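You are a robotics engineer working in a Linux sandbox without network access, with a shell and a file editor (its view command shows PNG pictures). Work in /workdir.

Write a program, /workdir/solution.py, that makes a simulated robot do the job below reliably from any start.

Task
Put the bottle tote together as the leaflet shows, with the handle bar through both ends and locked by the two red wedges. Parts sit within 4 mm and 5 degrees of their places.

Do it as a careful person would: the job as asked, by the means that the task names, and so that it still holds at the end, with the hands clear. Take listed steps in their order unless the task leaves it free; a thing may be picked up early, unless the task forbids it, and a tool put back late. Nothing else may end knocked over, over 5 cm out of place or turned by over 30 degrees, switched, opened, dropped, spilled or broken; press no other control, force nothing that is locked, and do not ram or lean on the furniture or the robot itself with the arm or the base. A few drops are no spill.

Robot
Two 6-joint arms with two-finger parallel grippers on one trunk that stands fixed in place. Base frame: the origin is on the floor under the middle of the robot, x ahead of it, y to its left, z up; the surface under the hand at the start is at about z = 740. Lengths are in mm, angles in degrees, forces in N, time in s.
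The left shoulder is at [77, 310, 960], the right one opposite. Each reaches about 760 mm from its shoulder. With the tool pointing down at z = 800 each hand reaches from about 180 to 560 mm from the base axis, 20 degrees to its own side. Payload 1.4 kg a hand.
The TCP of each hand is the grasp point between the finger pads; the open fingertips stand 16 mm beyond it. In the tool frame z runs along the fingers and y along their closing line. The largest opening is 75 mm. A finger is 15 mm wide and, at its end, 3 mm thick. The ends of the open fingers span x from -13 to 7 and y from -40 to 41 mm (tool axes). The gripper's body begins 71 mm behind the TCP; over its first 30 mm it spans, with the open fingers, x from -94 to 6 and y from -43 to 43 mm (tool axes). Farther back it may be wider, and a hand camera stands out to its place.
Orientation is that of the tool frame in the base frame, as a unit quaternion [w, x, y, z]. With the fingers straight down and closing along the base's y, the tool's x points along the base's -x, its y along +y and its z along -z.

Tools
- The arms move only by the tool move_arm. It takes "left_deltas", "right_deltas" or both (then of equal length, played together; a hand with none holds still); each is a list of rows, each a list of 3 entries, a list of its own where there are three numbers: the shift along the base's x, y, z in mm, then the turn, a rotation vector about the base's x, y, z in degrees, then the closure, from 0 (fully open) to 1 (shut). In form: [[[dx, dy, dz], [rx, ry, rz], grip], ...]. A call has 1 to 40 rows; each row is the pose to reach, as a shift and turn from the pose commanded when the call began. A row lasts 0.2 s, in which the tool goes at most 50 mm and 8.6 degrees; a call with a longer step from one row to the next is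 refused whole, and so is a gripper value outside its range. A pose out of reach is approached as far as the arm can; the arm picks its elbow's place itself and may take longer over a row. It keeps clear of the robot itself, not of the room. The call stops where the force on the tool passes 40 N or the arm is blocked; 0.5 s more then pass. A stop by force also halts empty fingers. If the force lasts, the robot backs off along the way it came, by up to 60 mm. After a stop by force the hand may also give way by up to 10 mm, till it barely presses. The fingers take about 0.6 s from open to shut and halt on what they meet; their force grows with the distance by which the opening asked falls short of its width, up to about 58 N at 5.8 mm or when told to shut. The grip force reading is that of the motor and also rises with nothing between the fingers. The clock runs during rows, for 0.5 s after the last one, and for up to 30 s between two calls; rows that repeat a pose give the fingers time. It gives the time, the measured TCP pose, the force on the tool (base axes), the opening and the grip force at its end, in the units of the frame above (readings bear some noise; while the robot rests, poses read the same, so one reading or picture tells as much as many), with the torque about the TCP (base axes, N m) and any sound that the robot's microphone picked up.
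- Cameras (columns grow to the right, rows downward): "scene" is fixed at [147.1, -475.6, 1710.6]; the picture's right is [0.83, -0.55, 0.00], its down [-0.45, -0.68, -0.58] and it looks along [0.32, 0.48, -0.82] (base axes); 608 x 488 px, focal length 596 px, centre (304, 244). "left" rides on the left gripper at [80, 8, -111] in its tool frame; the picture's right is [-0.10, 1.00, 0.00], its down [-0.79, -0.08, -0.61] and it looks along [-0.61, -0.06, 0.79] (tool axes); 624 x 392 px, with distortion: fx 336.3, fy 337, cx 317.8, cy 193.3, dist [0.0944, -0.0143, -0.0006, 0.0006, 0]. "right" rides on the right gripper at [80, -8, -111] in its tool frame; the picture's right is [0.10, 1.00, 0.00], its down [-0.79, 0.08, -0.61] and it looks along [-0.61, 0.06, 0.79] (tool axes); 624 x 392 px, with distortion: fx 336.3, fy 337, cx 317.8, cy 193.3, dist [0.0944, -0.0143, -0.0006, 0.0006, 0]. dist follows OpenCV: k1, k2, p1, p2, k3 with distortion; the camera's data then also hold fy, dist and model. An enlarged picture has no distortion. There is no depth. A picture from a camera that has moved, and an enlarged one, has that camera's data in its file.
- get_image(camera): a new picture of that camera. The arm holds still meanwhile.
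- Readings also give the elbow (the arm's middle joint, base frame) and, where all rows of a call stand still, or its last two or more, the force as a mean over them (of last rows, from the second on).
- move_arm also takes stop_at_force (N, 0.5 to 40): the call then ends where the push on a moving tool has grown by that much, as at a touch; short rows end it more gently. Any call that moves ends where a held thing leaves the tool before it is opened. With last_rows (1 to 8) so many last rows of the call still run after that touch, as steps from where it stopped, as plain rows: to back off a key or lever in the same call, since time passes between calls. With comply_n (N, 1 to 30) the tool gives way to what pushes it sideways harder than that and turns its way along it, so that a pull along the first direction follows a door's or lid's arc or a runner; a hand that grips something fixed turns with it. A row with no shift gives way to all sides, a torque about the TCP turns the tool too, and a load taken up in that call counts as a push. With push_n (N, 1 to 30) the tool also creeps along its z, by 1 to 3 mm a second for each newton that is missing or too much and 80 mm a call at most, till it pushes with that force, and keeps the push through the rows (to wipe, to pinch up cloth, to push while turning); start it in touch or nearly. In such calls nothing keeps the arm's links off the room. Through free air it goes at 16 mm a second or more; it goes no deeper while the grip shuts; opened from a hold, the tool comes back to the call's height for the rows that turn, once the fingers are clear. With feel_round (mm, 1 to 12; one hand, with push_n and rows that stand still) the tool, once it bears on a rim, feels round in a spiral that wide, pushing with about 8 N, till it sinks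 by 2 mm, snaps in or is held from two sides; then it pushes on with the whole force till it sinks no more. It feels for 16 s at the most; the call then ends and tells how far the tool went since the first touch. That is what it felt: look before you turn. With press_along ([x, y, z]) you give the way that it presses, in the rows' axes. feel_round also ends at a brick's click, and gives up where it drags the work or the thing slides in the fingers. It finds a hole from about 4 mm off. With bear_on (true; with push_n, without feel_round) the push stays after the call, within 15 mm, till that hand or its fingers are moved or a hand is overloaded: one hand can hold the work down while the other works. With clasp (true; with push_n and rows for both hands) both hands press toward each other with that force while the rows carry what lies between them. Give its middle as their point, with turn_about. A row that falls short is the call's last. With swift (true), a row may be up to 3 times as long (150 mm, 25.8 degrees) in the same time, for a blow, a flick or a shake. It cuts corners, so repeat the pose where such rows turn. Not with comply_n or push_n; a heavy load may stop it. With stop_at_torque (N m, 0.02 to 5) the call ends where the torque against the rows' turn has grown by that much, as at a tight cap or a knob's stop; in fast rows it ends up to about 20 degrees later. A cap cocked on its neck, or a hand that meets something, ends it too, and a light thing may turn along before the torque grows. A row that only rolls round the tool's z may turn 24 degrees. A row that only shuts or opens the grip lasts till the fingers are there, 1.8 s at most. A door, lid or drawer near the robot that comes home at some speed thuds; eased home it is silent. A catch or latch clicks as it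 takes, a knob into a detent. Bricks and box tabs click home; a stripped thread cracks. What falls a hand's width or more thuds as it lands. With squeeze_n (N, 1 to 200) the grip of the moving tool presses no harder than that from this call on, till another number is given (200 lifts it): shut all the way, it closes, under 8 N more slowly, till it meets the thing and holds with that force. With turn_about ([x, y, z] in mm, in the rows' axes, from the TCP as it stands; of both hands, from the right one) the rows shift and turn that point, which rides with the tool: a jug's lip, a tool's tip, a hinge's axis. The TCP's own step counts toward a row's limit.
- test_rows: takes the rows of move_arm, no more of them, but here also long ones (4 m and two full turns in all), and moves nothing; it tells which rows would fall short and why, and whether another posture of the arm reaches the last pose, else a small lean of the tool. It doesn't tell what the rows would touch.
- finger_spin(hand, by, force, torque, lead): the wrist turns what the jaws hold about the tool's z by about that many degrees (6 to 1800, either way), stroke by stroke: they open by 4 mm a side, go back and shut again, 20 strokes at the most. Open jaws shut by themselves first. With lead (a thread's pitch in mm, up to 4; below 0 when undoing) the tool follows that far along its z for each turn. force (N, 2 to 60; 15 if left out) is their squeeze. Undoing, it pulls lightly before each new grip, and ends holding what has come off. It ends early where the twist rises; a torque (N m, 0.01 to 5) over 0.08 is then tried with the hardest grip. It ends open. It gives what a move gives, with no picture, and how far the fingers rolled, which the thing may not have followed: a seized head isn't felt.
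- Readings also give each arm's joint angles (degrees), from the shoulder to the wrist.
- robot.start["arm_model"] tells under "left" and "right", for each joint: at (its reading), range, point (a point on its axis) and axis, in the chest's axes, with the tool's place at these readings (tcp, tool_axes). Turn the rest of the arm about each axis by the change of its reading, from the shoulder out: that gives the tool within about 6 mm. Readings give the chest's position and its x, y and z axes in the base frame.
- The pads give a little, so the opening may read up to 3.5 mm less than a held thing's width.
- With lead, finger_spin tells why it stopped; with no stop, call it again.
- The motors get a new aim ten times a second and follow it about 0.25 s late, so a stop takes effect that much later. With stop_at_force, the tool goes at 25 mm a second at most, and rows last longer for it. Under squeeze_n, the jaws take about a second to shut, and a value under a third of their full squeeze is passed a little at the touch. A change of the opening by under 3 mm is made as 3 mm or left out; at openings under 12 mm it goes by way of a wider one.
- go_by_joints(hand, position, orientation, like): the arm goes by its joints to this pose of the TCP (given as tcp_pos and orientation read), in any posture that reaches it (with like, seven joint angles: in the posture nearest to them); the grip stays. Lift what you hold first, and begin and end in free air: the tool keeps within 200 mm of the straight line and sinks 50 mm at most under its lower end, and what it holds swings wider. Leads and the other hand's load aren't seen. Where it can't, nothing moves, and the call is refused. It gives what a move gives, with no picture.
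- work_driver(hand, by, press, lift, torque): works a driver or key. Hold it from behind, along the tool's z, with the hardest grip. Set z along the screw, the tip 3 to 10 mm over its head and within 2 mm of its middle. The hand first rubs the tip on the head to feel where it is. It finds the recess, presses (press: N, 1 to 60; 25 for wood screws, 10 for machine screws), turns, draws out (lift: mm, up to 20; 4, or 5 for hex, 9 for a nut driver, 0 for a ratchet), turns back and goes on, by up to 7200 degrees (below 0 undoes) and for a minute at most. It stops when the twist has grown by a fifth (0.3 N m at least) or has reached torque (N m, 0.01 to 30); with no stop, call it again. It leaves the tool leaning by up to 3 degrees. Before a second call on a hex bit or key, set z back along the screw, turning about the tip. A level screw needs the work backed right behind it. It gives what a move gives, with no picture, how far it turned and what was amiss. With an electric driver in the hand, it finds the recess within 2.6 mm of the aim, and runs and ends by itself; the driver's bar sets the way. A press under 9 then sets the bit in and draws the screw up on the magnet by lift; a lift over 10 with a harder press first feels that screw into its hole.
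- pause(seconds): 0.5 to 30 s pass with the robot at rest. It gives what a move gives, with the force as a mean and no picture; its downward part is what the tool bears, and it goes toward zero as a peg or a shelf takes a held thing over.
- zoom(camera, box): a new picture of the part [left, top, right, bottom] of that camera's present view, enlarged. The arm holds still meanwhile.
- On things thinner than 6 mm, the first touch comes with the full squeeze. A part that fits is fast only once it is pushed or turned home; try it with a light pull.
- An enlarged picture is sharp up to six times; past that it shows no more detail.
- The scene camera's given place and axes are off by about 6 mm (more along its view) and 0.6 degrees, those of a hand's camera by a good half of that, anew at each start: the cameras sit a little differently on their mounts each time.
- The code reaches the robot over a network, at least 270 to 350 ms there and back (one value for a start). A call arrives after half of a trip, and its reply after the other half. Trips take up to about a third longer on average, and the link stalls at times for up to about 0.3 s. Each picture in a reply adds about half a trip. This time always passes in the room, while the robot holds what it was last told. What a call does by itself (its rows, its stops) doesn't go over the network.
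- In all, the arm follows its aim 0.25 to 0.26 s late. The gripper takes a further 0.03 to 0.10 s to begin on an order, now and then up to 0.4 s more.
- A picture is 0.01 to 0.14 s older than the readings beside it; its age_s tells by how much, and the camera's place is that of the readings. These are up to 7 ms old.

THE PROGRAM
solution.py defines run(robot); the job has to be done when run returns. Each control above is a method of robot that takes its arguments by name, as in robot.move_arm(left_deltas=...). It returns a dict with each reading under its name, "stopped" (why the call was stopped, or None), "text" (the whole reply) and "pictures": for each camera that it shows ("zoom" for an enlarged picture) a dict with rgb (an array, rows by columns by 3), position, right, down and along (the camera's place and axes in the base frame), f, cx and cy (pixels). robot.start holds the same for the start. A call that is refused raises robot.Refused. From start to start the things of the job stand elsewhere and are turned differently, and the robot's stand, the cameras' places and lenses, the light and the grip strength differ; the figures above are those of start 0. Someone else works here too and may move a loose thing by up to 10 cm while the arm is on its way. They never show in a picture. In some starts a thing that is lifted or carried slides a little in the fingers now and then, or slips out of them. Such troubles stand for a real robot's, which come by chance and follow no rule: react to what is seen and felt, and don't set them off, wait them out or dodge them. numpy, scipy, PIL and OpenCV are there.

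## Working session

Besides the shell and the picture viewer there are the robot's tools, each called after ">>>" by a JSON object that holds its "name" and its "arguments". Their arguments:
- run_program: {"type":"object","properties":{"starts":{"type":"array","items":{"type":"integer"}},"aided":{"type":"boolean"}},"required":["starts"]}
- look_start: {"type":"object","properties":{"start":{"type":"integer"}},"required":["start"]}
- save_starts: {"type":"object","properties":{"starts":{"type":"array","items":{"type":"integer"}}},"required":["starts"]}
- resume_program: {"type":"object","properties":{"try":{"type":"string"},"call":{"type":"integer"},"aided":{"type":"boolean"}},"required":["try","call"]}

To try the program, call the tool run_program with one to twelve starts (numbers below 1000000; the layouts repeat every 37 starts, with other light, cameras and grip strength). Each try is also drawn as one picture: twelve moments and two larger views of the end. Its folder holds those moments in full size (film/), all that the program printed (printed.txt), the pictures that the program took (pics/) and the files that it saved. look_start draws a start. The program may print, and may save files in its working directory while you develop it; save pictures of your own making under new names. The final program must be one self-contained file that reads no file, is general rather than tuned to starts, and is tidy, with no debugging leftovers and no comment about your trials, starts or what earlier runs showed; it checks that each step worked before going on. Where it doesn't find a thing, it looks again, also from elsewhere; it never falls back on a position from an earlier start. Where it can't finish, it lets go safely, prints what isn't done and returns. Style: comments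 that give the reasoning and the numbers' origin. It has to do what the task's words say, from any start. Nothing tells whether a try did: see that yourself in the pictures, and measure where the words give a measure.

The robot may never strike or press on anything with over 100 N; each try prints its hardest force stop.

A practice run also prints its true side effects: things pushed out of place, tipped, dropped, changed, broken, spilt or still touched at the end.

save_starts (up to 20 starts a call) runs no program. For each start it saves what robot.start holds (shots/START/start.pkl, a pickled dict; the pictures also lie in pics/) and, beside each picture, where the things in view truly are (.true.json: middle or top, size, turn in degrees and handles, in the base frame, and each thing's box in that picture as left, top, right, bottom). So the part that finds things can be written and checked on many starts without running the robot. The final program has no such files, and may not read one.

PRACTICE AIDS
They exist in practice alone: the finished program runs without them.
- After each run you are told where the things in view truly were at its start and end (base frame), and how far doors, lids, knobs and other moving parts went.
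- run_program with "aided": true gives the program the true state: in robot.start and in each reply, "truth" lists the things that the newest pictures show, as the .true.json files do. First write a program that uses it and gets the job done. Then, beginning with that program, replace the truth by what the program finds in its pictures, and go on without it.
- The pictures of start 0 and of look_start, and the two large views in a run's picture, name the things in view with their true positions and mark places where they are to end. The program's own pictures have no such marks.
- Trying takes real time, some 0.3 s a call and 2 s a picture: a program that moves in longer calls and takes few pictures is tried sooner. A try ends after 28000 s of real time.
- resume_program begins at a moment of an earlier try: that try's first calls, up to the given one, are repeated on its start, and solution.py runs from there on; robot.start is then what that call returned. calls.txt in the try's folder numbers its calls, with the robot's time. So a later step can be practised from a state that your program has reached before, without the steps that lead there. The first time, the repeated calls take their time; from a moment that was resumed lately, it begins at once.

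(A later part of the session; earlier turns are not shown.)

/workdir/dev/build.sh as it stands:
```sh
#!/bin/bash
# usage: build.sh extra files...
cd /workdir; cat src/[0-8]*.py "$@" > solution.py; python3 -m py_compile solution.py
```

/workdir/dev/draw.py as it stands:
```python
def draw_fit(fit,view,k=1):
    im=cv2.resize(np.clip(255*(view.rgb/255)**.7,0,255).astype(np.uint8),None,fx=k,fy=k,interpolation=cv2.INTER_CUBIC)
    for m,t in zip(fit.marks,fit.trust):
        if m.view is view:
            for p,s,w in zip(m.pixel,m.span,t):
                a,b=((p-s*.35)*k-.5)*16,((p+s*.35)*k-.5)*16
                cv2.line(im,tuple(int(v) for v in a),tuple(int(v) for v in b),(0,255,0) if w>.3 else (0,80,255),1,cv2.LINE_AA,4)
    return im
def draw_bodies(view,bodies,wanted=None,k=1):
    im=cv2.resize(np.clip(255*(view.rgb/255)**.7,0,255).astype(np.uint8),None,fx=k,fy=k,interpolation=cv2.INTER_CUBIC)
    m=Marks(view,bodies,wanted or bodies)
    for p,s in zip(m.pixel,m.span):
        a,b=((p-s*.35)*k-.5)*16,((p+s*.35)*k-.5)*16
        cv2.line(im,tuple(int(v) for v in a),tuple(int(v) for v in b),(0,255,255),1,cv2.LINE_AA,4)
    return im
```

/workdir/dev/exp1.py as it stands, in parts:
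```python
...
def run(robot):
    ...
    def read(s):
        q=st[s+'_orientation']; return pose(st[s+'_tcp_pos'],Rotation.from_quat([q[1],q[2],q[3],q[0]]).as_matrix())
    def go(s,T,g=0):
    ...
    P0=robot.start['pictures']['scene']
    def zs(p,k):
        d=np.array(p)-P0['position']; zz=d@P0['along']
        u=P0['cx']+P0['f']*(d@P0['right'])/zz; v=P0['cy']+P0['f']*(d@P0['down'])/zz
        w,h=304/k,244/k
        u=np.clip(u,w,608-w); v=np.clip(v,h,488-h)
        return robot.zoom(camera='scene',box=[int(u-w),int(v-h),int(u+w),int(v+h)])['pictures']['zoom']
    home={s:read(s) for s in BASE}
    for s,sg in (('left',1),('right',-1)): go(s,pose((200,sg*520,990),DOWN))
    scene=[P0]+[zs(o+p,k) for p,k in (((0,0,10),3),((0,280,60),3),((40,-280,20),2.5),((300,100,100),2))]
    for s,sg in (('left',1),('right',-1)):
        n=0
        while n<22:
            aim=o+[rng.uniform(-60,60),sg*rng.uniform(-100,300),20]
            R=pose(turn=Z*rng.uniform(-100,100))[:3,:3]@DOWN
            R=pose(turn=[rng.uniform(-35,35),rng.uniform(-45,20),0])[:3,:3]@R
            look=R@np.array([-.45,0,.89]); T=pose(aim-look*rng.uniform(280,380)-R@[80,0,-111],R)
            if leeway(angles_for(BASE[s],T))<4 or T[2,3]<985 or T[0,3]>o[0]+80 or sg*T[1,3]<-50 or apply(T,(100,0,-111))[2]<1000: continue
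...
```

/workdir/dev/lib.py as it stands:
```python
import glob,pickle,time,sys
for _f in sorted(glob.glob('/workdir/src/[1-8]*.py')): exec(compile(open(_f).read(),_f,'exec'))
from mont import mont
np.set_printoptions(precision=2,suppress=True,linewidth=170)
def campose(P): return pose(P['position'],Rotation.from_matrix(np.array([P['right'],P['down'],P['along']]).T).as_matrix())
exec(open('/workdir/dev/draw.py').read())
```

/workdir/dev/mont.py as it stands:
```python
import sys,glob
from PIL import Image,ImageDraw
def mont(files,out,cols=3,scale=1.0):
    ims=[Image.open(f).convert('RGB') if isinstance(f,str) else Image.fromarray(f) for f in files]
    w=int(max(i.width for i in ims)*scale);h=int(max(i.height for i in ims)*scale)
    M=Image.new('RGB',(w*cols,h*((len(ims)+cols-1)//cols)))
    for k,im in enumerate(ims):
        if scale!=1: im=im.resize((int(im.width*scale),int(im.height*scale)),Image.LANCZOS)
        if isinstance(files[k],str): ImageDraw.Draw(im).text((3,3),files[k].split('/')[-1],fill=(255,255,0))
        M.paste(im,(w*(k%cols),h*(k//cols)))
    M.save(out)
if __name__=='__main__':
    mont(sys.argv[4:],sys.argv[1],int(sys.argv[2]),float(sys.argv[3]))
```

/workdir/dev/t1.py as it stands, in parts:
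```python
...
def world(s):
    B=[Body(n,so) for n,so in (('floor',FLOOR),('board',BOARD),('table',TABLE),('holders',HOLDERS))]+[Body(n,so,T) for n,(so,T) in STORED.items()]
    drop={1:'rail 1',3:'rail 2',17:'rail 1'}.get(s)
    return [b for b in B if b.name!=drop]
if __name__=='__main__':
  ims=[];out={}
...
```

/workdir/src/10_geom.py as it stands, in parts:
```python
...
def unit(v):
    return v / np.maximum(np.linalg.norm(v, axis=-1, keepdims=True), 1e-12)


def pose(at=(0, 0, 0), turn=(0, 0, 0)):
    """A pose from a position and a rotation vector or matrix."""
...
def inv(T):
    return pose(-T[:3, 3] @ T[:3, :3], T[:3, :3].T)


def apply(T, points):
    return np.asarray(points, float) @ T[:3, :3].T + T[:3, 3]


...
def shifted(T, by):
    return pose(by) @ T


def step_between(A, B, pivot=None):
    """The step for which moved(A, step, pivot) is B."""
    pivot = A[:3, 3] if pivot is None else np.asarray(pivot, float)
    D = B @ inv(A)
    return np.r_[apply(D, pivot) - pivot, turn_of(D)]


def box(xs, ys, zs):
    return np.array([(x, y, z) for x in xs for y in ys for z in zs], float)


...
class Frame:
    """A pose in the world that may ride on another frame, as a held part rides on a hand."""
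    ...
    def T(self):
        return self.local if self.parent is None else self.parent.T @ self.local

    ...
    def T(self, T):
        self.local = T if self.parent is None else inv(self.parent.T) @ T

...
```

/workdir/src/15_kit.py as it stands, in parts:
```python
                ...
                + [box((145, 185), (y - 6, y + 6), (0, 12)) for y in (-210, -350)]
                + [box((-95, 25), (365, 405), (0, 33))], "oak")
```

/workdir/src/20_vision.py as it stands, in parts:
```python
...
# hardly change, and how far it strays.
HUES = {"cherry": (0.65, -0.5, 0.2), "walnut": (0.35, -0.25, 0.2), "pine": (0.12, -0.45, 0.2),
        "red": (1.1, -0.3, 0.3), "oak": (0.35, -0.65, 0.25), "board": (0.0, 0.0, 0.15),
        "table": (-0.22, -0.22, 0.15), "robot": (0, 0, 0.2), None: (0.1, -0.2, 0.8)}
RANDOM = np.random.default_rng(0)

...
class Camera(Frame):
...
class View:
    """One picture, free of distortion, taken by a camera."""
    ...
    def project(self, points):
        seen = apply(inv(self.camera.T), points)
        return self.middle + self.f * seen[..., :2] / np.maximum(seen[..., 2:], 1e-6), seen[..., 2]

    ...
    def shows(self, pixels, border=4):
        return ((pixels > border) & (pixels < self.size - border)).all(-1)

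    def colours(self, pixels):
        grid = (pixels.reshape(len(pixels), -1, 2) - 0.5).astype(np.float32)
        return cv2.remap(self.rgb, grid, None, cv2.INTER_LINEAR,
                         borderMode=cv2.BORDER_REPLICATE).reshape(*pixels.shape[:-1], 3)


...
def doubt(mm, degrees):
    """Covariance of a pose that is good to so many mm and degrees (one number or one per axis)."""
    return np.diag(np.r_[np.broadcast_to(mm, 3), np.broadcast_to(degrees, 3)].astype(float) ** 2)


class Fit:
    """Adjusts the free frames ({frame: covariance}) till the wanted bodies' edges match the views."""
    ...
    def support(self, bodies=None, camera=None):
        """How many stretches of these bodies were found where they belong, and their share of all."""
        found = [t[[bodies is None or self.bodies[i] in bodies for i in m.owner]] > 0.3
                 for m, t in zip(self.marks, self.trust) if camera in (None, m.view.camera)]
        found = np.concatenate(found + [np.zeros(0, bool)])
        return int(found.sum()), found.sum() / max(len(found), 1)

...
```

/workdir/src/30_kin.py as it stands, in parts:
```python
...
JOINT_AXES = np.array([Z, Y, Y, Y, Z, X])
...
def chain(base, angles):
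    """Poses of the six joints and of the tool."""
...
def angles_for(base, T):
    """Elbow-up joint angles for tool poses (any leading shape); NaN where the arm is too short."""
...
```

```bash
cd /workdir; python3 - <<'EOF'
import re
s=open('src/15_kit.py').read()
s=s.replace("box((-95, 25), (365, 405), (0, 33))","box((-95, 25), (367, 403), (0, 33))")
open('src/15_kit.py','w').write(s)
s=open('src/20_vision.py').read()
a=s.index('HUES = {'); b=s.index('RANDOM =')
s=s[:a]+'''HUES = {"cherry": (0.52, -0.41, 0.2), "walnut": (0.26, -0.21, 0.16), "pine": (0.15, -0.33, 0.16),
        "red": (0.88, -0.32, 0.28), "oak": (0.29, -0.41, 0.16), "board": (0.02, -0.04, 0.16),
        "table": (-0.18, -0.19, 0.14), "robot": (0, 0, 0.16), None: (0.1, -0.15, 0.6)}
'''+s[b:]
open('src/20_vision.py','w').write(s)
EOF
cat > dev/t2.py <<'EOF'
from lib import *
from t1 import world
BASE={'left':np.array([60,300,960.]),'right':np.array([60,-300,960.])}
out={};ims=[]
for s in (0,7,5,16):
    o,scene,log=pickle.load(open(f'runs/005_start{s}/log.pkl','rb'))
    B=world(s); cam=Camera('scene',shifted(campose(scene[0]),-o)); V=[View(cam,P) for P in scene]
    Fit(V[:1],B,{cam:doubt(8,.7)}); f=Fit(V,B,{cam:doubt(8,.7)},search=False)
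    rows=[]
    for e in log:
        side=e['side']; q=e['read'][side+'_orientation']; Tr=pose(e['read'][side+'_tcp_pos'],Rotation.from_quat([q[1],q[2],q[3],q[0]]).as_matrix())
        C=campose(e['wide']); hand=Frame(shifted(Tr,-o),pivot=(0,0,-100)); c=Camera(side,inv(Tr)@C,hand); v=[View(c,e['wide'])]
        f=Fit(v,B,{hand:doubt(8,3)})
        if 'zoom' in e: v.append(View(c,e['zoom']))
        f=Fit(v,B,{hand:doubt(8,3)},search=False)
        d=step_between(shifted(Tr,-o),hand.T); a=angles_for(BASE[side],Tr); da=angles_for(BASE[side],shifted(hand.T,o))-a
        if s==0: print(side,np.round(a),'%d %.2f'%f.support(),d,da)
        rows.append(dict(side=side,a=a,Tr=Tr,T=hand.T,cov=f.cover,sup=f.support(),mount=c.local,e=e))
        if s==0 and len(rows) in (1,2,3,24,26,27): ims.append(draw_fit(f,v[0]))
    out[s]=(o,cam.T,scene,rows)
    print(s,np.round([r['sup'][1] for r in rows],2))
pickle.dump(out,open('dev/hand1.pkl','wb')); mont(ims,'/tmp/a.png',3)
print(rows[0]['mount'],rows[-1]['mount'])
EOF
time python3 dev/t2.py
```

```text
left [-41.  10.   5.  54.  -2. -92.] 141 0.45 [ 3.99  4.17 -5.33  1.44  0.27  0.64] [ 0.44  0.94 -0.46  0.67  0.92  0.13]
left [ -6.  26. -17.  75. -15. -68.] 148 0.65 [ 2.93  2.15 -2.95  0.71  1.09  0.6 ] [ 0.12  1.55 -1.83  1.33  0.64 -0.43]
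left [ -2.  37. -37.  83.  -2.  96.] 189 0.52 [-2.16 -2.07 -2.04  0.77  0.97  0.45] [-0.59  0.63 -0.56  0.91  0.84 -0.96]
left [-38.  35. -27.  83.  25.  20.] 133 0.61 [ 1.98  0.48 -2.12  1.37  0.14  0.47] [-0.07  1.58 -1.54  1.18  0.99 -0.64]
left [  -1.   17.   -6.   65.  -11. -100.] 156 0.76 [ 1.85  2.1  -3.81  0.42  0.99  0.45] [ 0.11  1.13 -0.99  0.81  0.48 -0.24]
left [ -4.  10.   8.  57. -17. -95.] 196 0.57 [ 3.01  3.66 -4.36  0.53  1.01  0.68] [ 0.37  1.24 -0.9   0.65  0.53 -0.19]
left [-21.   7.   5.  68.   3.  70.] 143 0.55 [-1.68  1.86 -1.74  1.32  0.58  0.79] [-0.35  0.59 -0.17  0.65  1.19 -0.96]
left [ -31.   25.  -17.   63.  -12. -109.] 120 0.58 [ 4.28  4.93 -5.36  1.24  0.7   0.67] [ 0.55  1.19 -1.13  1.2   0.72  0.11]
left [-14.  17.  -5.  69.  17.  22.] 241 0.51 [ 0.83 -1.23 -1.8   0.86  0.71  0.46] [-0.41  1.27 -1.07  0.95  0.77 -0.82]
left [-24.  34. -27.  70. -11. -92.] 129 0.58 [ 3.29  4.24 -4.27  1.07  0.74  0.62] [ 0.39  1.3  -1.54  1.34  0.72 -0.06]
left [-35.  24. -16.  80.  12.  38.] 106 0.45 [-0.01  1.2  -1.67  1.55  0.31  0.75] [-0.24  1.17 -0.88  1.08  1.1  -0.99]
left [ -22.   38.  -27.   73.  -33. -108.] 145 0.57 [ 1.72  2.1  -6.67  1.33  0.72  0.43] [ 0.06  0.97 -0.71  0.75  0.99 -0.32]
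left [ 13.  -1.  27.  52. -37. -64.] 145 0.55 [ 3.94  0.06 -3.94  0.01  1.28  0.36] [-0.29  1.55 -0.86  0.12  0.42 -0.72]
left [ -30.   28.  -24.   80.   -3. -106.] 140 0.57 [ 2.64  4.76 -3.67  1.11  0.44  0.41] [ 0.45  0.81 -0.67  0.79  0.73  0.12]
left [ -11.   16.   -1.   65.  -12. -103.] 234 0.60 [ 2.39  3.99 -3.57  0.74  0.87  0.64] [ 0.4   1.04 -0.89  0.82  0.59 -0.14]
left [-32.  29. -11.  76.  39.  61.] 158 0.70 [ 1.14  1.74 -1.67  1.29 -0.16  0.55] [ 0.04  0.97 -0.37  0.45  1.14 -0.77]
left [ 22.  21.  -6.  83. -29. -37.] 140 0.67 [ 4.49 -0.76 -3.05 -0.05  1.07  0.14] [-0.48  1.56 -1.38  0.46  0.26 -0.77]
left [-28.  26. -19.  81.  -1. -97.] 242 0.55 [ 2.38  6.42 -3.17  0.73  0.36  0.45] [0.78 0.32 0.14 0.21 0.47 0.35]
left [ 16.   2.  15.  67. -28. -70.] 99 0.50 [ 2.95  0.93 -3.43 -0.02  1.2   0.54] [-0.13  1.26 -0.71  0.27  0.38 -0.71]
left [ -6.  11.   5.  63. -17. -90.] 142 0.63 [ 2.39  2.98 -3.72  0.67  0.96  0.54] [ 0.26  1.12 -0.88  0.73  0.61 -0.18]
left [-23.  35. -30.  82. -15. -94.] 198 0.57 [ 2.9   3.9  -3.4   1.12  0.83  0.5 ] [ 0.37  1.43 -1.85  1.6   0.71 -0.09]
left [ -6.   9.   4.  72. -17. -63.] 130 0.51 [ 2.66  1.71 -2.97  0.87  1.01  0.56] [ 0.02  1.27 -1.05  0.75  0.79 -0.5 ]
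right [ 11.  18. -10.  78.  -1. -84.] 157 0.61 [ 1.49 -1.15 -1.41  0.75  1.68  2.66] [-0.72  1.27 -1.61  1.81  1.17 -3.35]
right [ 25.  32. -29.  83.  -9. -24.] 185 0.68 [-0.91 -3.71 -1.33  0.09  2.53  2.62] [-0.67  1.2  -1.53  2.11  1.34 -3.26]
right [ -3.  25. -17.  81.  18.  86.] 293 0.76 [-0.34  5.46  3.1   1.72  0.16  2.68] [ 0.21  1.51 -2.26  1.85  1.7  -2.62]
right [ 19.  26. -20.  73.   5.  92.] 175 0.71 [-2.93  2.28 -1.11  0.56  1.2   3.03] [-0.14  1.36 -1.72  1.61  1.48 -2.97]
right [15. 24. -9. 73. 23. 62.] 148 0.53 [-2.7   1.45  2.39  1.27  0.52  2.67] [-0.06  1.11 -1.58  1.82  1.45 -2.93]
right [ 17.  20. -11.  72.  16.  54.] 325 0.72 [-2.92 -0.69  0.7   0.81  0.88  2.68] [-0.34  1.02 -1.27  1.73  1.43 -2.98]
right [-17.  11.  11.  66.  36.  64.] 160 0.67 [-0.72  5.28  4.57  1.38 -1.13  2.25] [ 0.41  0.52 -0.85  0.99  1.72 -2.22]
right [ 25.  25. -17.  81. -14.   1.] 256 0.74 [-1.98 -2.5  -0.18  0.5   2.65  2.35] [-0.6   0.95 -1.19  1.77  1.54 -3.03]
right [-5. -1. 24. 58. 34. 71.] 313 0.66 [-2.16  4.37  3.13  1.14 -0.64  2.55] [ 0.36  0.66 -0.8   0.96  1.49 -2.42]
right [ 26.  12.   0.  68. -10. -61.] 147 0.64 [ 0.65 -3.53 -2.19 -0.43  2.22  2.7 ] [-0.89  0.91 -0.89  1.6   1.14 -3.5 ]
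right [ -8.  33. -29.  84.  20.  64.] 151 0.76 [-1.15  4.87  3.07  1.68 -0.04  2.7 ] [ 0.18  1.4  -2.29  2.02  1.73 -2.66]
right [ 14.  32. -27.  84. -14.  -8.] 394 0.83 [-2.01 -1.83  0.22  1.05  2.73  2.42] [-0.57  1.29 -1.96  2.36  1.65 -3.08]
right [ -9.  24. -12.  70.  25.  91.] 144 0.67 [-0.24  5.99  3.    1.21 -0.22  2.68] [ 0.34  1.3  -2.05  1.76  1.52 -2.41]
right [35. 13. -2. 68.  6. 67.] 237 0.60 [-3.47 -1.57 -2.33 -0.1   1.31  2.88] [-0.28  0.95 -0.62  1.15  1.21 -3.01]
right [11. 18. -0. 58. 24. 94.] 218 0.67 [-2.28  2.06  1.77  0.98  0.25  2.91] [-0.23  1.23 -1.71  1.83  1.73 -3.09]
right [ 16.  24. -15.  81.  19.   6.] 300 0.70 [-1.35 -2.35  0.35  1.15  0.71  2.51] [-0.51  0.85 -0.93  1.53  1.26 -3.23]
right [ 6.  0. 14. 58.  7. 98.] 142 0.79 [-2.86  6.   -1.01  0.51  0.85  3.17] [ 0.34  1.05 -0.95  1.03  1.41 -2.54]
right [-12.  12.   5.  62.  25.  68.] 348 0.83 [-1.92  5.92  2.57  1.14 -0.19  2.84] [ 0.39  0.82 -1.15  1.43  1.6  -2.42]
right [  2. -28.  47.  41.  24. 106.] 149 0.58 [-2.16  4.01 -1.89  0.06 -0.25  2.81] [ 0.08  0.98 -0.1  -0.08  1.4  -2.57]
right [ 29.  36. -25.  57.  24.  88.] 131 0.57 [-1.34 -2.48 -2.78 -0.13  0.34  2.73] [-0.49  1.55 -2.12  2.26  1.24 -3.25]
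right [ 8. 20. -7. 66. 20. 86.] 226 0.69 [-2.54  2.78  1.06  0.98  0.26  2.84] [-0.07  1.07 -1.38  1.45  1.54 -2.85]
right [ 28.  33. -21.  55.  22.  84.] 167 0.72 [-2.28 -2.02 -2.53 -0.01  0.42  2.91] [-0.43  1.36 -1.74  2.02  1.38 -3.3 ]
0 [0.45 0.65 0.52 0.61 0.76 0.57 0.55 0.58 0.51 0.58 0.45 0.57 0.55 0.57 0.6  0.7  0.67 0.55 0.5  0.63 0.57 0.51 0.61 0.68 0.76 0.71 0.53 0.72 0.67 0.74 0.66 0.64 0.76
 0.83 0.67 0.6  0.67 0.7  0.79 0.83 0.58 0.57 0.69 0.72]
7 [0.52 0.62 0.47 0.55 0.7  0.59 0.57 0.49 0.6  0.59 0.4  0.62 0.55 0.45 0.65 0.65 0.77 0.56 0.58 0.56 0.59 0.53 0.61 0.7  0.8  0.76 0.52 0.73 0.62 0.75 0.69 0.62 0.75
 0.82 0.61 0.66 0.66 0.75 0.81 0.85 0.63 0.58 0.68 0.73]
5 [0.49 0.65 0.74 0.64 0.55 0.43 0.65 0.57 0.52 0.49 0.58 0.68 0.6  0.51 0.63 0.46 0.69 0.56 0.49 0.67 0.83 0.71 0.64 0.64 0.63 0.8  0.88 0.69 0.72 0.68 0.61 0.82 0.68
 0.8  0.48 0.7  0.66 0.75 0.56 0.88 0.6  0.63 0.77 0.7 ]
16 [0.43 0.66 0.49 0.51 0.73 0.51 0.56 0.56 0.51 0.61 0.42 0.58 0.54 0.48 0.6  0.6  0.64 0.59 0.57 0.55 0.55 0.56 0.65 0.69 0.7  0.8  0.54 0.68 0.68 0.71 0.69 0.62 0.77
 0.79 0.63 0.52 0.57 0.68 0.74 0.75 0.59 0.54 0.67 0.62]
[[  -0.1    -0.79   -0.61   79.6 ]
 [   1.     -0.08   -0.06    7.72]
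 [   0.     -0.61    0.79 -110.2 ]
 [   0.      0.      0.      1.  ]] [[   0.1    -0.79   -0.61   80.74]
 [   1.      0.08    0.06   -7.18]
 [  -0.     -0.61    0.79 -111.93]
 [   0.      0.      0.      1.  ]]
real	0m32.534s
user	1m0.207s
sys	0m1.368s
```

View /tmp/a.png

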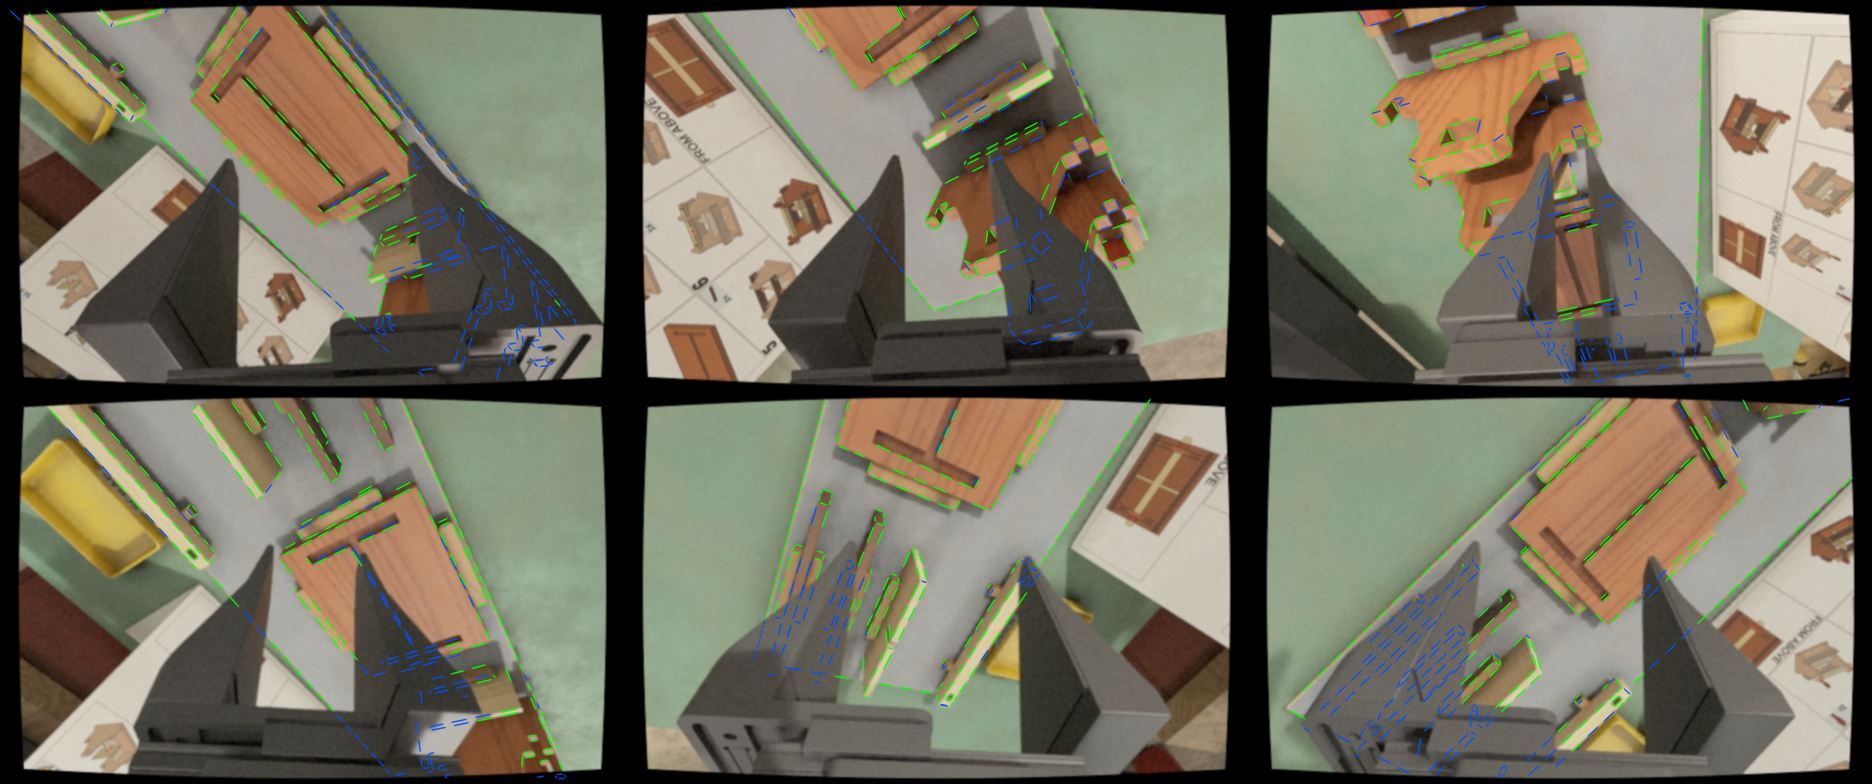

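```bash
cd /workdir; cat > dev/t3.py <<'EOF'
from lib import *
BASE={'left':np.array([60,300,960.]),'right':np.array([60,-300,960.])}
D=pickle.load(open('dev/hand1.pkl','rb'))
def feats(side,a,T,c):
    P=chain(BASE[side],a); ax=np.array([p[:3,:3]@x for p,x in zip(P,JOINT_AXES)]); pt=np.array([p[:3,3] for p in P[:6]])
    J=np.vstack([np.radians(np.cross(ax,c-pt)).T,ax.T])
    ms=[(1.4,(pt[1]+pt[2])/2,2),(1.0,(pt[2]+pt[3])/2,3),(.45,(pt[3]+pt[4])/2,4),(.35,pt[4],5),(.7,apply(P[6],(-35,0,-100)),6)]
    tq=np.array([sum(m*np.cross(p-pt[j],[0,0,-9.81e-3])@ax[j] for m,p,k in ms if k>j) for j in range(6)])
    R=T[:3,:3]; arm=c-apply(T,(80,0,-111))
    M=np.block([[R,np.radians(np.cross(R.T,arm)).T],[np.zeros((3,3)),R]])
    return J,tq,M
for s,(o,camT,scene,rows) in D.items():
  for side in BASE:
    rr=[r for r in rows if r['side']==side]
    for mode in (0,1,2):
        A=[];b=[];W=[]
        for r in rr:
            T0=shifted(r['Tr'],-o); c=apply(T0,(0,0,-100)); J,tq,M=feats(side,r['a'],r['Tr'],c+o)
            cols=[J,M,np.eye(6)[:,:3]]; sig=[2]*6+[3]*3+[.4]*3+[1]*3
            if mode>=1: cols.append((J*tq)[:,1:]); sig+=[.3,.3,1,1,1]
            if mode>=2: cols.append((J*np.tanh(tq/.03))[:,3:]); sig+=[.5]*3
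            A.append(np.hstack(cols)); b.append(step_between(T0,r['T'],c)); W.append(np.linalg.inv(r['cov']*2+doubt(.3,.08)))
        H=sum(a.T@w@a for a,w in zip(A,W))+np.diag(1/np.array(sig)**2.); x=np.linalg.solve(H,sum(a.T@w@y for a,w,y in zip(A,W,b)))
        res=np.array([y-a@x for a,y in zip(A,b)])
        if mode!=1: print(s,side,mode,'rms',res.std(0),'' if mode==0 else ('off',x[:6],'mount',x[6:12],'base',x[12:15],'k',x[15:20],'play',x[20:]))
EOF
python3 dev/t3.py | sed 's/array//g'
cat > /tmp/g.py <<'EOF'
import sys; sys.path.insert(0,'dev')
from lib import *
D=pickle.load(open('dev/hand1.pkl','rb'))
ims=[]
for s,ks in ((0,(1,3,7,9)),(5,(1,5,9,13)),(7,(3,5,27,29))):
    o,camT,scene,rows=D[s]
    for k in ks: ims.append(np.clip(255*(rows[k]['e']['scene']['rgb']/200)**.55,0,255).astype(np.uint8))
mont(ims,'/tmp/a.png',4,.8)
EOF
python3 /tmp/g.py
```

```text
0 left 0 rms [0.56 0.7  0.7  0.19 0.12 0.11] 
0 left 2 rms [0.62 0.74 0.58 0.19 0.09 0.11] ('off', ([-0.26, -0.85,  0.51,  0.94,  0.84, -0.73]), 'mount', ([-2.87, -1.52,  1.19,  0.11,  0.22,  0.03]), 'base', ([ 5.58,  0.49, -1.28]), 'k', ([ 0.05, -0.02,  0.47, -0.59,  0.01]), 'play', ([0.02, 0.1 , 0.08]))
0 right 0 rms [0.48 0.69 0.91 0.15 0.11 0.12] 
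0 right 2 rms [0.42 0.67 0.65 0.11 0.09 0.1 ] ('off', ([-0.62, -0.84, -1.23,  0.77,  1.45, -3.15]), 'mount', ([ 3.02,  0.3 , -1.52, -0.01,  0.4 , -0.14]), 'base', ([6.73, 2.13, 0.07]), 'k', ([ 0.07,  0.4 ,  0.14, -0.54, -0.04]), 'play', ([0.09, 0.27, 0.11]))
7 left 0 rms [0.53 0.75 0.87 0.14 0.12 0.11] 
7 left 2 rms [0.61 0.94 0.61 0.15 0.12 0.11] ('off', ([-0.  , -1.83,  0.67, -2.36, -0.55,  0.05]), 'mount', ([ 4.45,  0.17, -9.96, -0.19,  0.12, -0.  ]), 'base', ([-5.96,  0.35, -0.9 ]), 'k', ([0.1 , 0.05, 0.3 , 0.1 , 0.01]), 'play', ([0.01, 0.09, 0.06]))
7 right 0 rms [0.52 1.13 0.74 0.13 0.12 0.13] 
7 right 2 rms [0.45 1.08 0.61 0.09 0.1  0.11] ('off', ([-0.66,  0.02, -1.09,  2.46,  1.08, -4.24]), 'mount', ([ 2.94, -1.24, -2.03,  0.42,  0.02, -0.12]), 'base', ([10.68,  1.87,  0.43]), 'k', ([ 0.03,  0.23,  0.37, -0.02, -0.04]), 'play', ([0.07, 0.21, 0.1 ]))
5 left 0 rms [0.99 1.07 0.87 0.2  0.16 0.15] 
5 left 2 rms [0.94 1.07 0.83 0.18 0.16 0.15] ('off', ([ 0.32,  0.33, -2.33,  4.1 , -0.66,  0.85]), 'mount', ([ 0.74,  1.97, -4.41, -0.01, -0.33, -0.04]), 'base', ([11.23, -0.83, -1.74]), 'k', ([ 0.02,  0.2 ,  0.78, -0.77,  0.02]), 'play', ([0.08, 0.29, 0.1 ]))
5 right 0 rms [0.62 0.83 0.59 0.17 0.11 0.11] 
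5 right 2 rms [0.54 0.93 0.49 0.17 0.11 0.1 ] ('off', ([-0.1 , -0.76, -0.35,  0.71, -0.03, -3.26]), 'mount', ([ 2.46,  3.71, -1.37,  0.26,  0.02, -0.27]), 'base', ([ 4.07,  2.29, -1.14]), 'k', ([ 0.05,  0.14,  0.29, -0.36, -0.04]), 'play', ([0.08, 0.24, 0.1 ]))
16 left 0 rms [0.67 0.97 1.13 0.15 0.14 0.11] 
16 left 2 rms [0.98 1.42 0.76 0.17 0.15 0.11] ('off', ([ 0.37, -2.47,  0.59, -5.14, -0.98,  0.91]), 'mount', ([-3.41, -0.29,  0.52,  0.34, -0.06,  0.05]), 'base', ([-18.39,  -1.91,  -2.73]), 'k', ([0.13, 0.06, 0.21, 0.29, 0.02]), 'play', ([ 0.02, -0.01,  0.04]))
16 right 0 rms [0.93 0.88 0.82 0.31 0.12 0.09] 
16 right 2 rms [1.04 1.12 0.66 0.27 0.17 0.09] ('off', ([-0.3 , -0.8 , -0.16,  0.75, -0.64,  3.94]), 'mount', ([-0.17, -1.4 , -3.98, -0.07, -0.02,  0.21]), 'base', ([ 5.53,  0.24, -0.63]), 'k', ([ 0.07,  0.19,  0.23, -1.36, -0.02]), 'play', ([0.08, 0.29, 0.03]))
```

View /tmp/a.png

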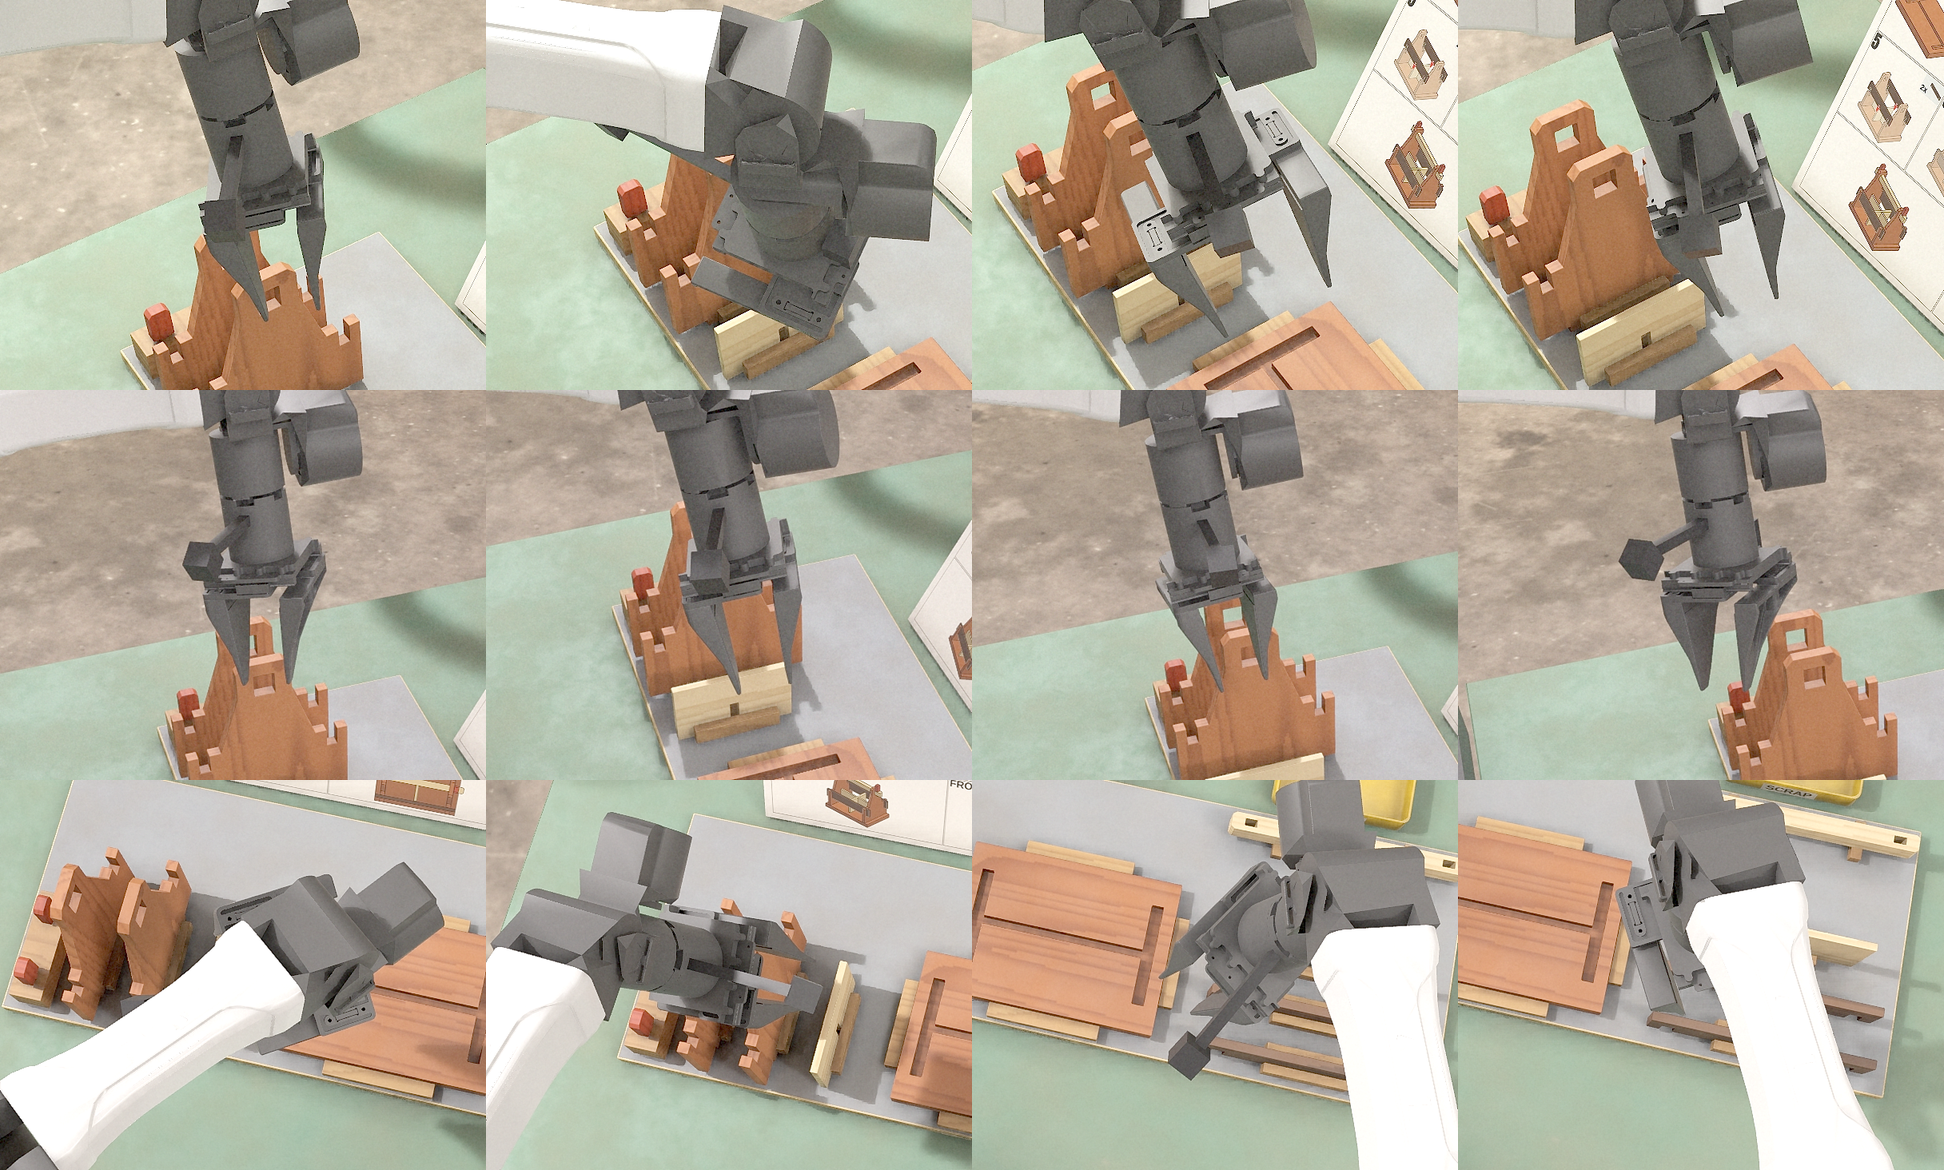

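```bash
cd /workdir; python3 - <<'EOF'
s=open('dev/exp1.py').read()
a=s.index("    for s,sg in (('left',1),('right',-1)):\n        n=0")
s=s[:a]+'''    s='left'
    for p,axis,g in [((440,150,1000),'y',0),((440,150,1000),'y',1),((440,150,1000),'x',0),((440,150,1000),'x',1),((440,150,1000),'x',.84),((430,120,990),'y',.84)]:
        d=unit(np.array(p)+[0,0,40]-P0['position']); z=unit(np.array([.35,0,-1])); z=unit(z-d*(z@d))
        R=np.c_[np.cross(-d,z),-d,z] if axis=='y' else np.c_[-d,np.cross(z,-d),z]
        T=pose(p,R); print(angles_for(BASE[s],T))
        go(s,T,g); robot.pause(seconds=1)
        e=dict(side=s,read={k:v for k,v in st.items() if k.startswith(s)},wide=robot.get_image(camera=s)['pictures'][s])
        e['zoom']=robot.zoom(camera=s,box=[160,90,480,290])['pictures']['zoom']
        e['scene']=zs(apply(T,(-10,0,-110)),2); e['scene2']=zs(apply(T,(-30,0,-35)),5)
        log.append(e)
    pickle.dump((o,scene,log),open('log.pkl','wb'))
'''
open('dev/exp2.py','w').write(s)
EOF
dev/build.sh dev/exp2.py
```

```text
(no output)
```

>>> {"name": "run_program", "arguments": {"starts": [1], "aided": true}}

```text
start 1: the program ran to its end; ended at 40 s after 42 calls; force stops 0; side effects: none; picture: runs/006_start1/film.png
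truly, at the start (base frame, mm): tote end middle [460.0, 320.0, 849.0], turned 0.0 degrees; tote end middle [460.0, 255.0, 849.0], turned 0.0 degrees; long divider middle [505.0, -280.0, 793.0], turned -90.0 degrees; short divider middle [450.0, 190.0, 789.0], turned 0.0 degrees; side rail middle [337.0, -307.0, 745.0], turned 92.0 degrees; side rail middle [450.0, -280.0, 775.0], turned -90.0 degrees; handle bar middle [640.0, -280.0, 778.0], turned -90.0 degrees; tusk wedge middle [405.0, 385.0, 790.0], turned 0.0 degrees; tusk wedge middle [475.0, 385.0, 790.0], turned 0.0 degrees; tote floor middle [475.0, 0.0, 764.0], turned -90.0 degrees; tote board middle [520.0, 0.0, 764.0], turned -90.0 degrees
truly, at the end (base frame, mm): tote end middle [460.0, 320.0, 849.0], turned 0.0 degrees; tote end middle [460.0, 255.0, 849.0], turned 0.0 degrees; long divider middle [505.0, -280.0, 793.0], turned -90.0 degrees; short divider middle [450.0, 190.0, 789.0], turned 0.0 degrees; side rail middle [337.0, -307.0, 745.0], turned 92.0 degrees; side rail middle [450.0, -280.0, 775.0], turned -90.0 degrees; handle bar middle [640.0, -280.0, 778.0], turned -90.0 degrees; tusk wedge middle [405.0, 385.0, 790.0], turned 0.0 degrees; tusk wedge middle [475.0, 385.0, 790.0], turned 0.0 degrees; tote floor middle [475.0, 0.0, 764.0], turned -90.0 degrees; tote board middle [520.0, 0.0, 764.0], turned -90.0 degrees; tote leaflet middle [786.0, 88.0, 873.0], turned -93.0 degrees
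row 3 (row 3: joint 4 at its end (1 is at the shoulder); short by 22.0 mm and 8.0 degrees)
right_tcp_pos: [198.9, -519.0, 989.3]
right_orientation: [-0.004, 0.001, 1.0, 0.0]
right_force: [0.4, 0.2, 0.4]
right_torque: [-0.01, -0.01, 0.01]
right_opening: 75.1
right_grasp_force: 0.0
right_joint angles: [-50.0, 3.1, 0.0, 99.5, 77.7, 90.3, -49.8]
right_elbow: [82.1, -326.0, 1224.0]
left joints allow a turn about the tool's z of: [100.0, -20.0]
chest position: [0.2, -0.1, 960.1]
chest axes: [[1.0, 0.0, 0.0], [0.0, 1.0, 0.0], [0.0, 0.0, 1.0]]
[-37.57702809  44.66481075 -41.16240479  94.36321862  32.57365208
  38.97357952]
clock: 31.3
left_tcp_pos: [428.5, 284.3, 1001.7]
left_orientation: [-0.034, 0.305, 0.927, 0.216]
left_force: [0.5, 0.0, -0.3]
left_torque: [-0.02, 0.01, 0.01]
left_opening: 11.9
left_grasp_force: 0.1
left_joint angles: [15.6, 32.7, 0.0, 63.1, 87.4, 115.1, -20.0]
left_elbow: [215.8, 256.1, 1182.0]
left hand out of reach, approached as far as the arm can: row 2 (row 2: joint 4 at its end (1 is at the shoulder); short by 13.0 mm and 4.0 degrees)
right_tcp_pos: [198.9, -518.9, 989.2]
right_orientation: [-0.004, 0.001, 1.0, 0.0]
right_force: [0.6, -0.3, 0.6]
right_torque: [-0.02, 0.03, 0.0]
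right_opening: 75.1
right_grasp_force: 0.0
right_joint angles: [-50.0, 3.0, 0.0, 99.5, 77.7, 90.3, -49.8]
right_elbow: [82.1, -326.0, 1224.0]
left joints allow a turn about the tool's z of: [100.0, -10.0]
chest position: [0.2, -0.1, 960.1]
chest axes: [[1.0, 0.0, 0.0], [0.0, 1.0, 0.0], [0.0, 0.0, 1.0]]
[-34.86602078  48.99341307 -54.69089665 100.70674061  32.93301378
 -46.04448428]
clock: 36.0
left_tcp_pos: [428.7, 274.8, 1001.7]
left_orientation: [-0.025, 0.28, 0.933, 0.223]
left_force: [-2.3, 1.2, -0.4]
left_torque: [0.03, -0.02, 0.01]
left_opening: 11.9
left_grasp_force: 0.0
left_joint angles: [16.9, 33.4, 0.0, 62.0, 87.9, 115.7, -15.8]
left_elbow: [218.0, 251.9, 1179.9]
left hand out of reach, approached as far as the arm can: row 1 (row 1: joint 4 at its end (1 is at the shoulder); short by 12.0 mm and 3.0 degrees)
right_tcp_pos: [198.7, -519.0, 989.2]
right_orientation: [-0.004, 0.002, 1.0, 0.0]
right_force: [1.0, -0.1, 1.3]
right_torque: [0.02, -0.01, -0.02]
right_opening: 75.1
right_grasp_force: 0.0
right_joint angles: [-50.0, 3.0, 0.0, 99.5, 77.7, 90.3, -49.8]
right_elbow: [82.1, -326.0, 1224.0]
left joints allow a turn about the tool's z of: [100.0, -10.0]
chest position: [0.2, -0.1, 960.1]
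chest axes: [[1.0, 0.0, 0.0], [0.0, 1.0, 0.0], [0.0, 0.0, 1.0]]
```

```bash
cd /workdir; cat > dev/t4.py <<'EOF'
from lib import *
from t1 import world
o,scene,log=pickle.load(open('runs/006_start1/log.pkl','rb'))
B=world(1); cam=Camera('scene',shifted(campose(scene[0]),-o)); V=[View(cam,P) for P in scene]
Fit(V[:1],B,{cam:doubt(8,.7)}); f=Fit(V,B,{cam:doubt(8,.7)},search=False)
def rect(views,T,ax,val,ur,vr,k,grid=10):
    u=np.arange(ur[0],ur[1],1/k)+.5/k; v=np.arange(vr[0],vr[1],1/k)+.5/k
    P=np.zeros((len(v),len(u),3)); P[...,ax]=val; P[...,1-ax]=u[None]; P[...,2]=v[:,None]
    im=np.zeros(P.shape)
    for vw in views:
        p,_=vw.project(apply(T,P)); ok=vw.shows(p,1); im[ok]=vw.colours(p)[ok]
    im=np.clip(255*(im/170.)**.6,0,255).astype(np.uint8); ov=im.copy()
    for g in range(int(np.ceil(ur[0]/grid))*grid,ur[1],grid):
        x=int((g-ur[0])*k); cv2.line(ov,(x,0),(x,len(v)),(0,255,255),1)
        if g%(2*grid)==0:
            for I in (im,ov): cv2.putText(I,str(g),(x-8,10),0,.35,(255,0,0))
    for g in range(int(np.ceil(vr[0]/grid))*grid,vr[1],grid):
        y=int((g-vr[0])*k); cv2.line(ov,(0,y),(len(u),y),(0,255,255),1)
        for I in (im,ov): cv2.putText(I,str(g),(0,y+3),0,.35,(255,0,0))
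    return cv2.addWeighted(im,.78,ov,.22,0)
ims=[];H=[]
for e in log:
    side='left'; q=e['read'][side+'_orientation']; Tr=pose(e['read'][side+'_tcp_pos'],Rotation.from_quat([q[1],q[2],q[3],q[0]]).as_matrix())
    C=campose(e['wide']); hand=Frame(shifted(Tr,-o),pivot=(0,0,-100)); c=Camera(side,inv(Tr)@C,hand); v=[View(c,e['wide'])]
    f=Fit(v,B,{hand:doubt(8,3)}); v.append(View(c,e['zoom'])); f=Fit(v,B,{hand:doubt(8,3)},search=False)
    print(f.support(),step_between(shifted(Tr,-o),hand.T),e['read']['left_opening'],apply(inv(hand.T),cam.T[:3,3]))
    H.append((hand.T,[View(cam,e['scene']),View(cam,e['scene2'])],v))
if __name__=='__main__':
  mont([rect(H[1][1],H[1][0],1,0,(-150,110),(-200,30),3.5),rect(H[2][1],H[2][0],0,0,(-90,90),(-200,30),3.5)],'/tmp/a.png',2)
  mont([rect(H[1][1],H[1][0],1,0,(-100,20),(-90,30),5),rect(H[2][1],H[2][0],0,0,(-65,65),(-90,30),5),rect(H[3][1],H[3][0],0,0,(-60,60),(-90,30),5)],'/tmp/b.png',3)
EOF
python3 dev/t4.py
```

```text
(230, np.float64(0.6267029972752044)) [ 3.73  0.65  1.55 -2.45 -1.8   2.14] 75.1 [  75.52  484.23 -247.94]
(256, np.float64(0.7091412742382271)) [ 3.29 -0.02  1.44 -2.4  -1.76  2.14] 0.0 [  70.55  499.09 -238.05]
(261, np.float64(0.6508728179551122)) [ 2.7  -1.29  1.05 -2.37 -1.48  2.19] 75.1 [ 217.28  507.18 -209.58]
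(301, np.float64(0.671875)) [ 2.18 -2.13 -0.02 -2.42 -1.13  2.18] 0.0 [ 367.03  475.26 -178.44]
(323, np.float64(0.6916488222698073)) [ 1.01 -3.07 -0.66 -2.27 -0.89  2.21] 11.9 [ 477.18  423.56 -155.78]
(327, np.float64(0.7234513274336283)) [ 1.43 -2.55 -0.56 -2.29 -0.9   2.27] 11.9 [ 457.46  458.16 -146.98]
```

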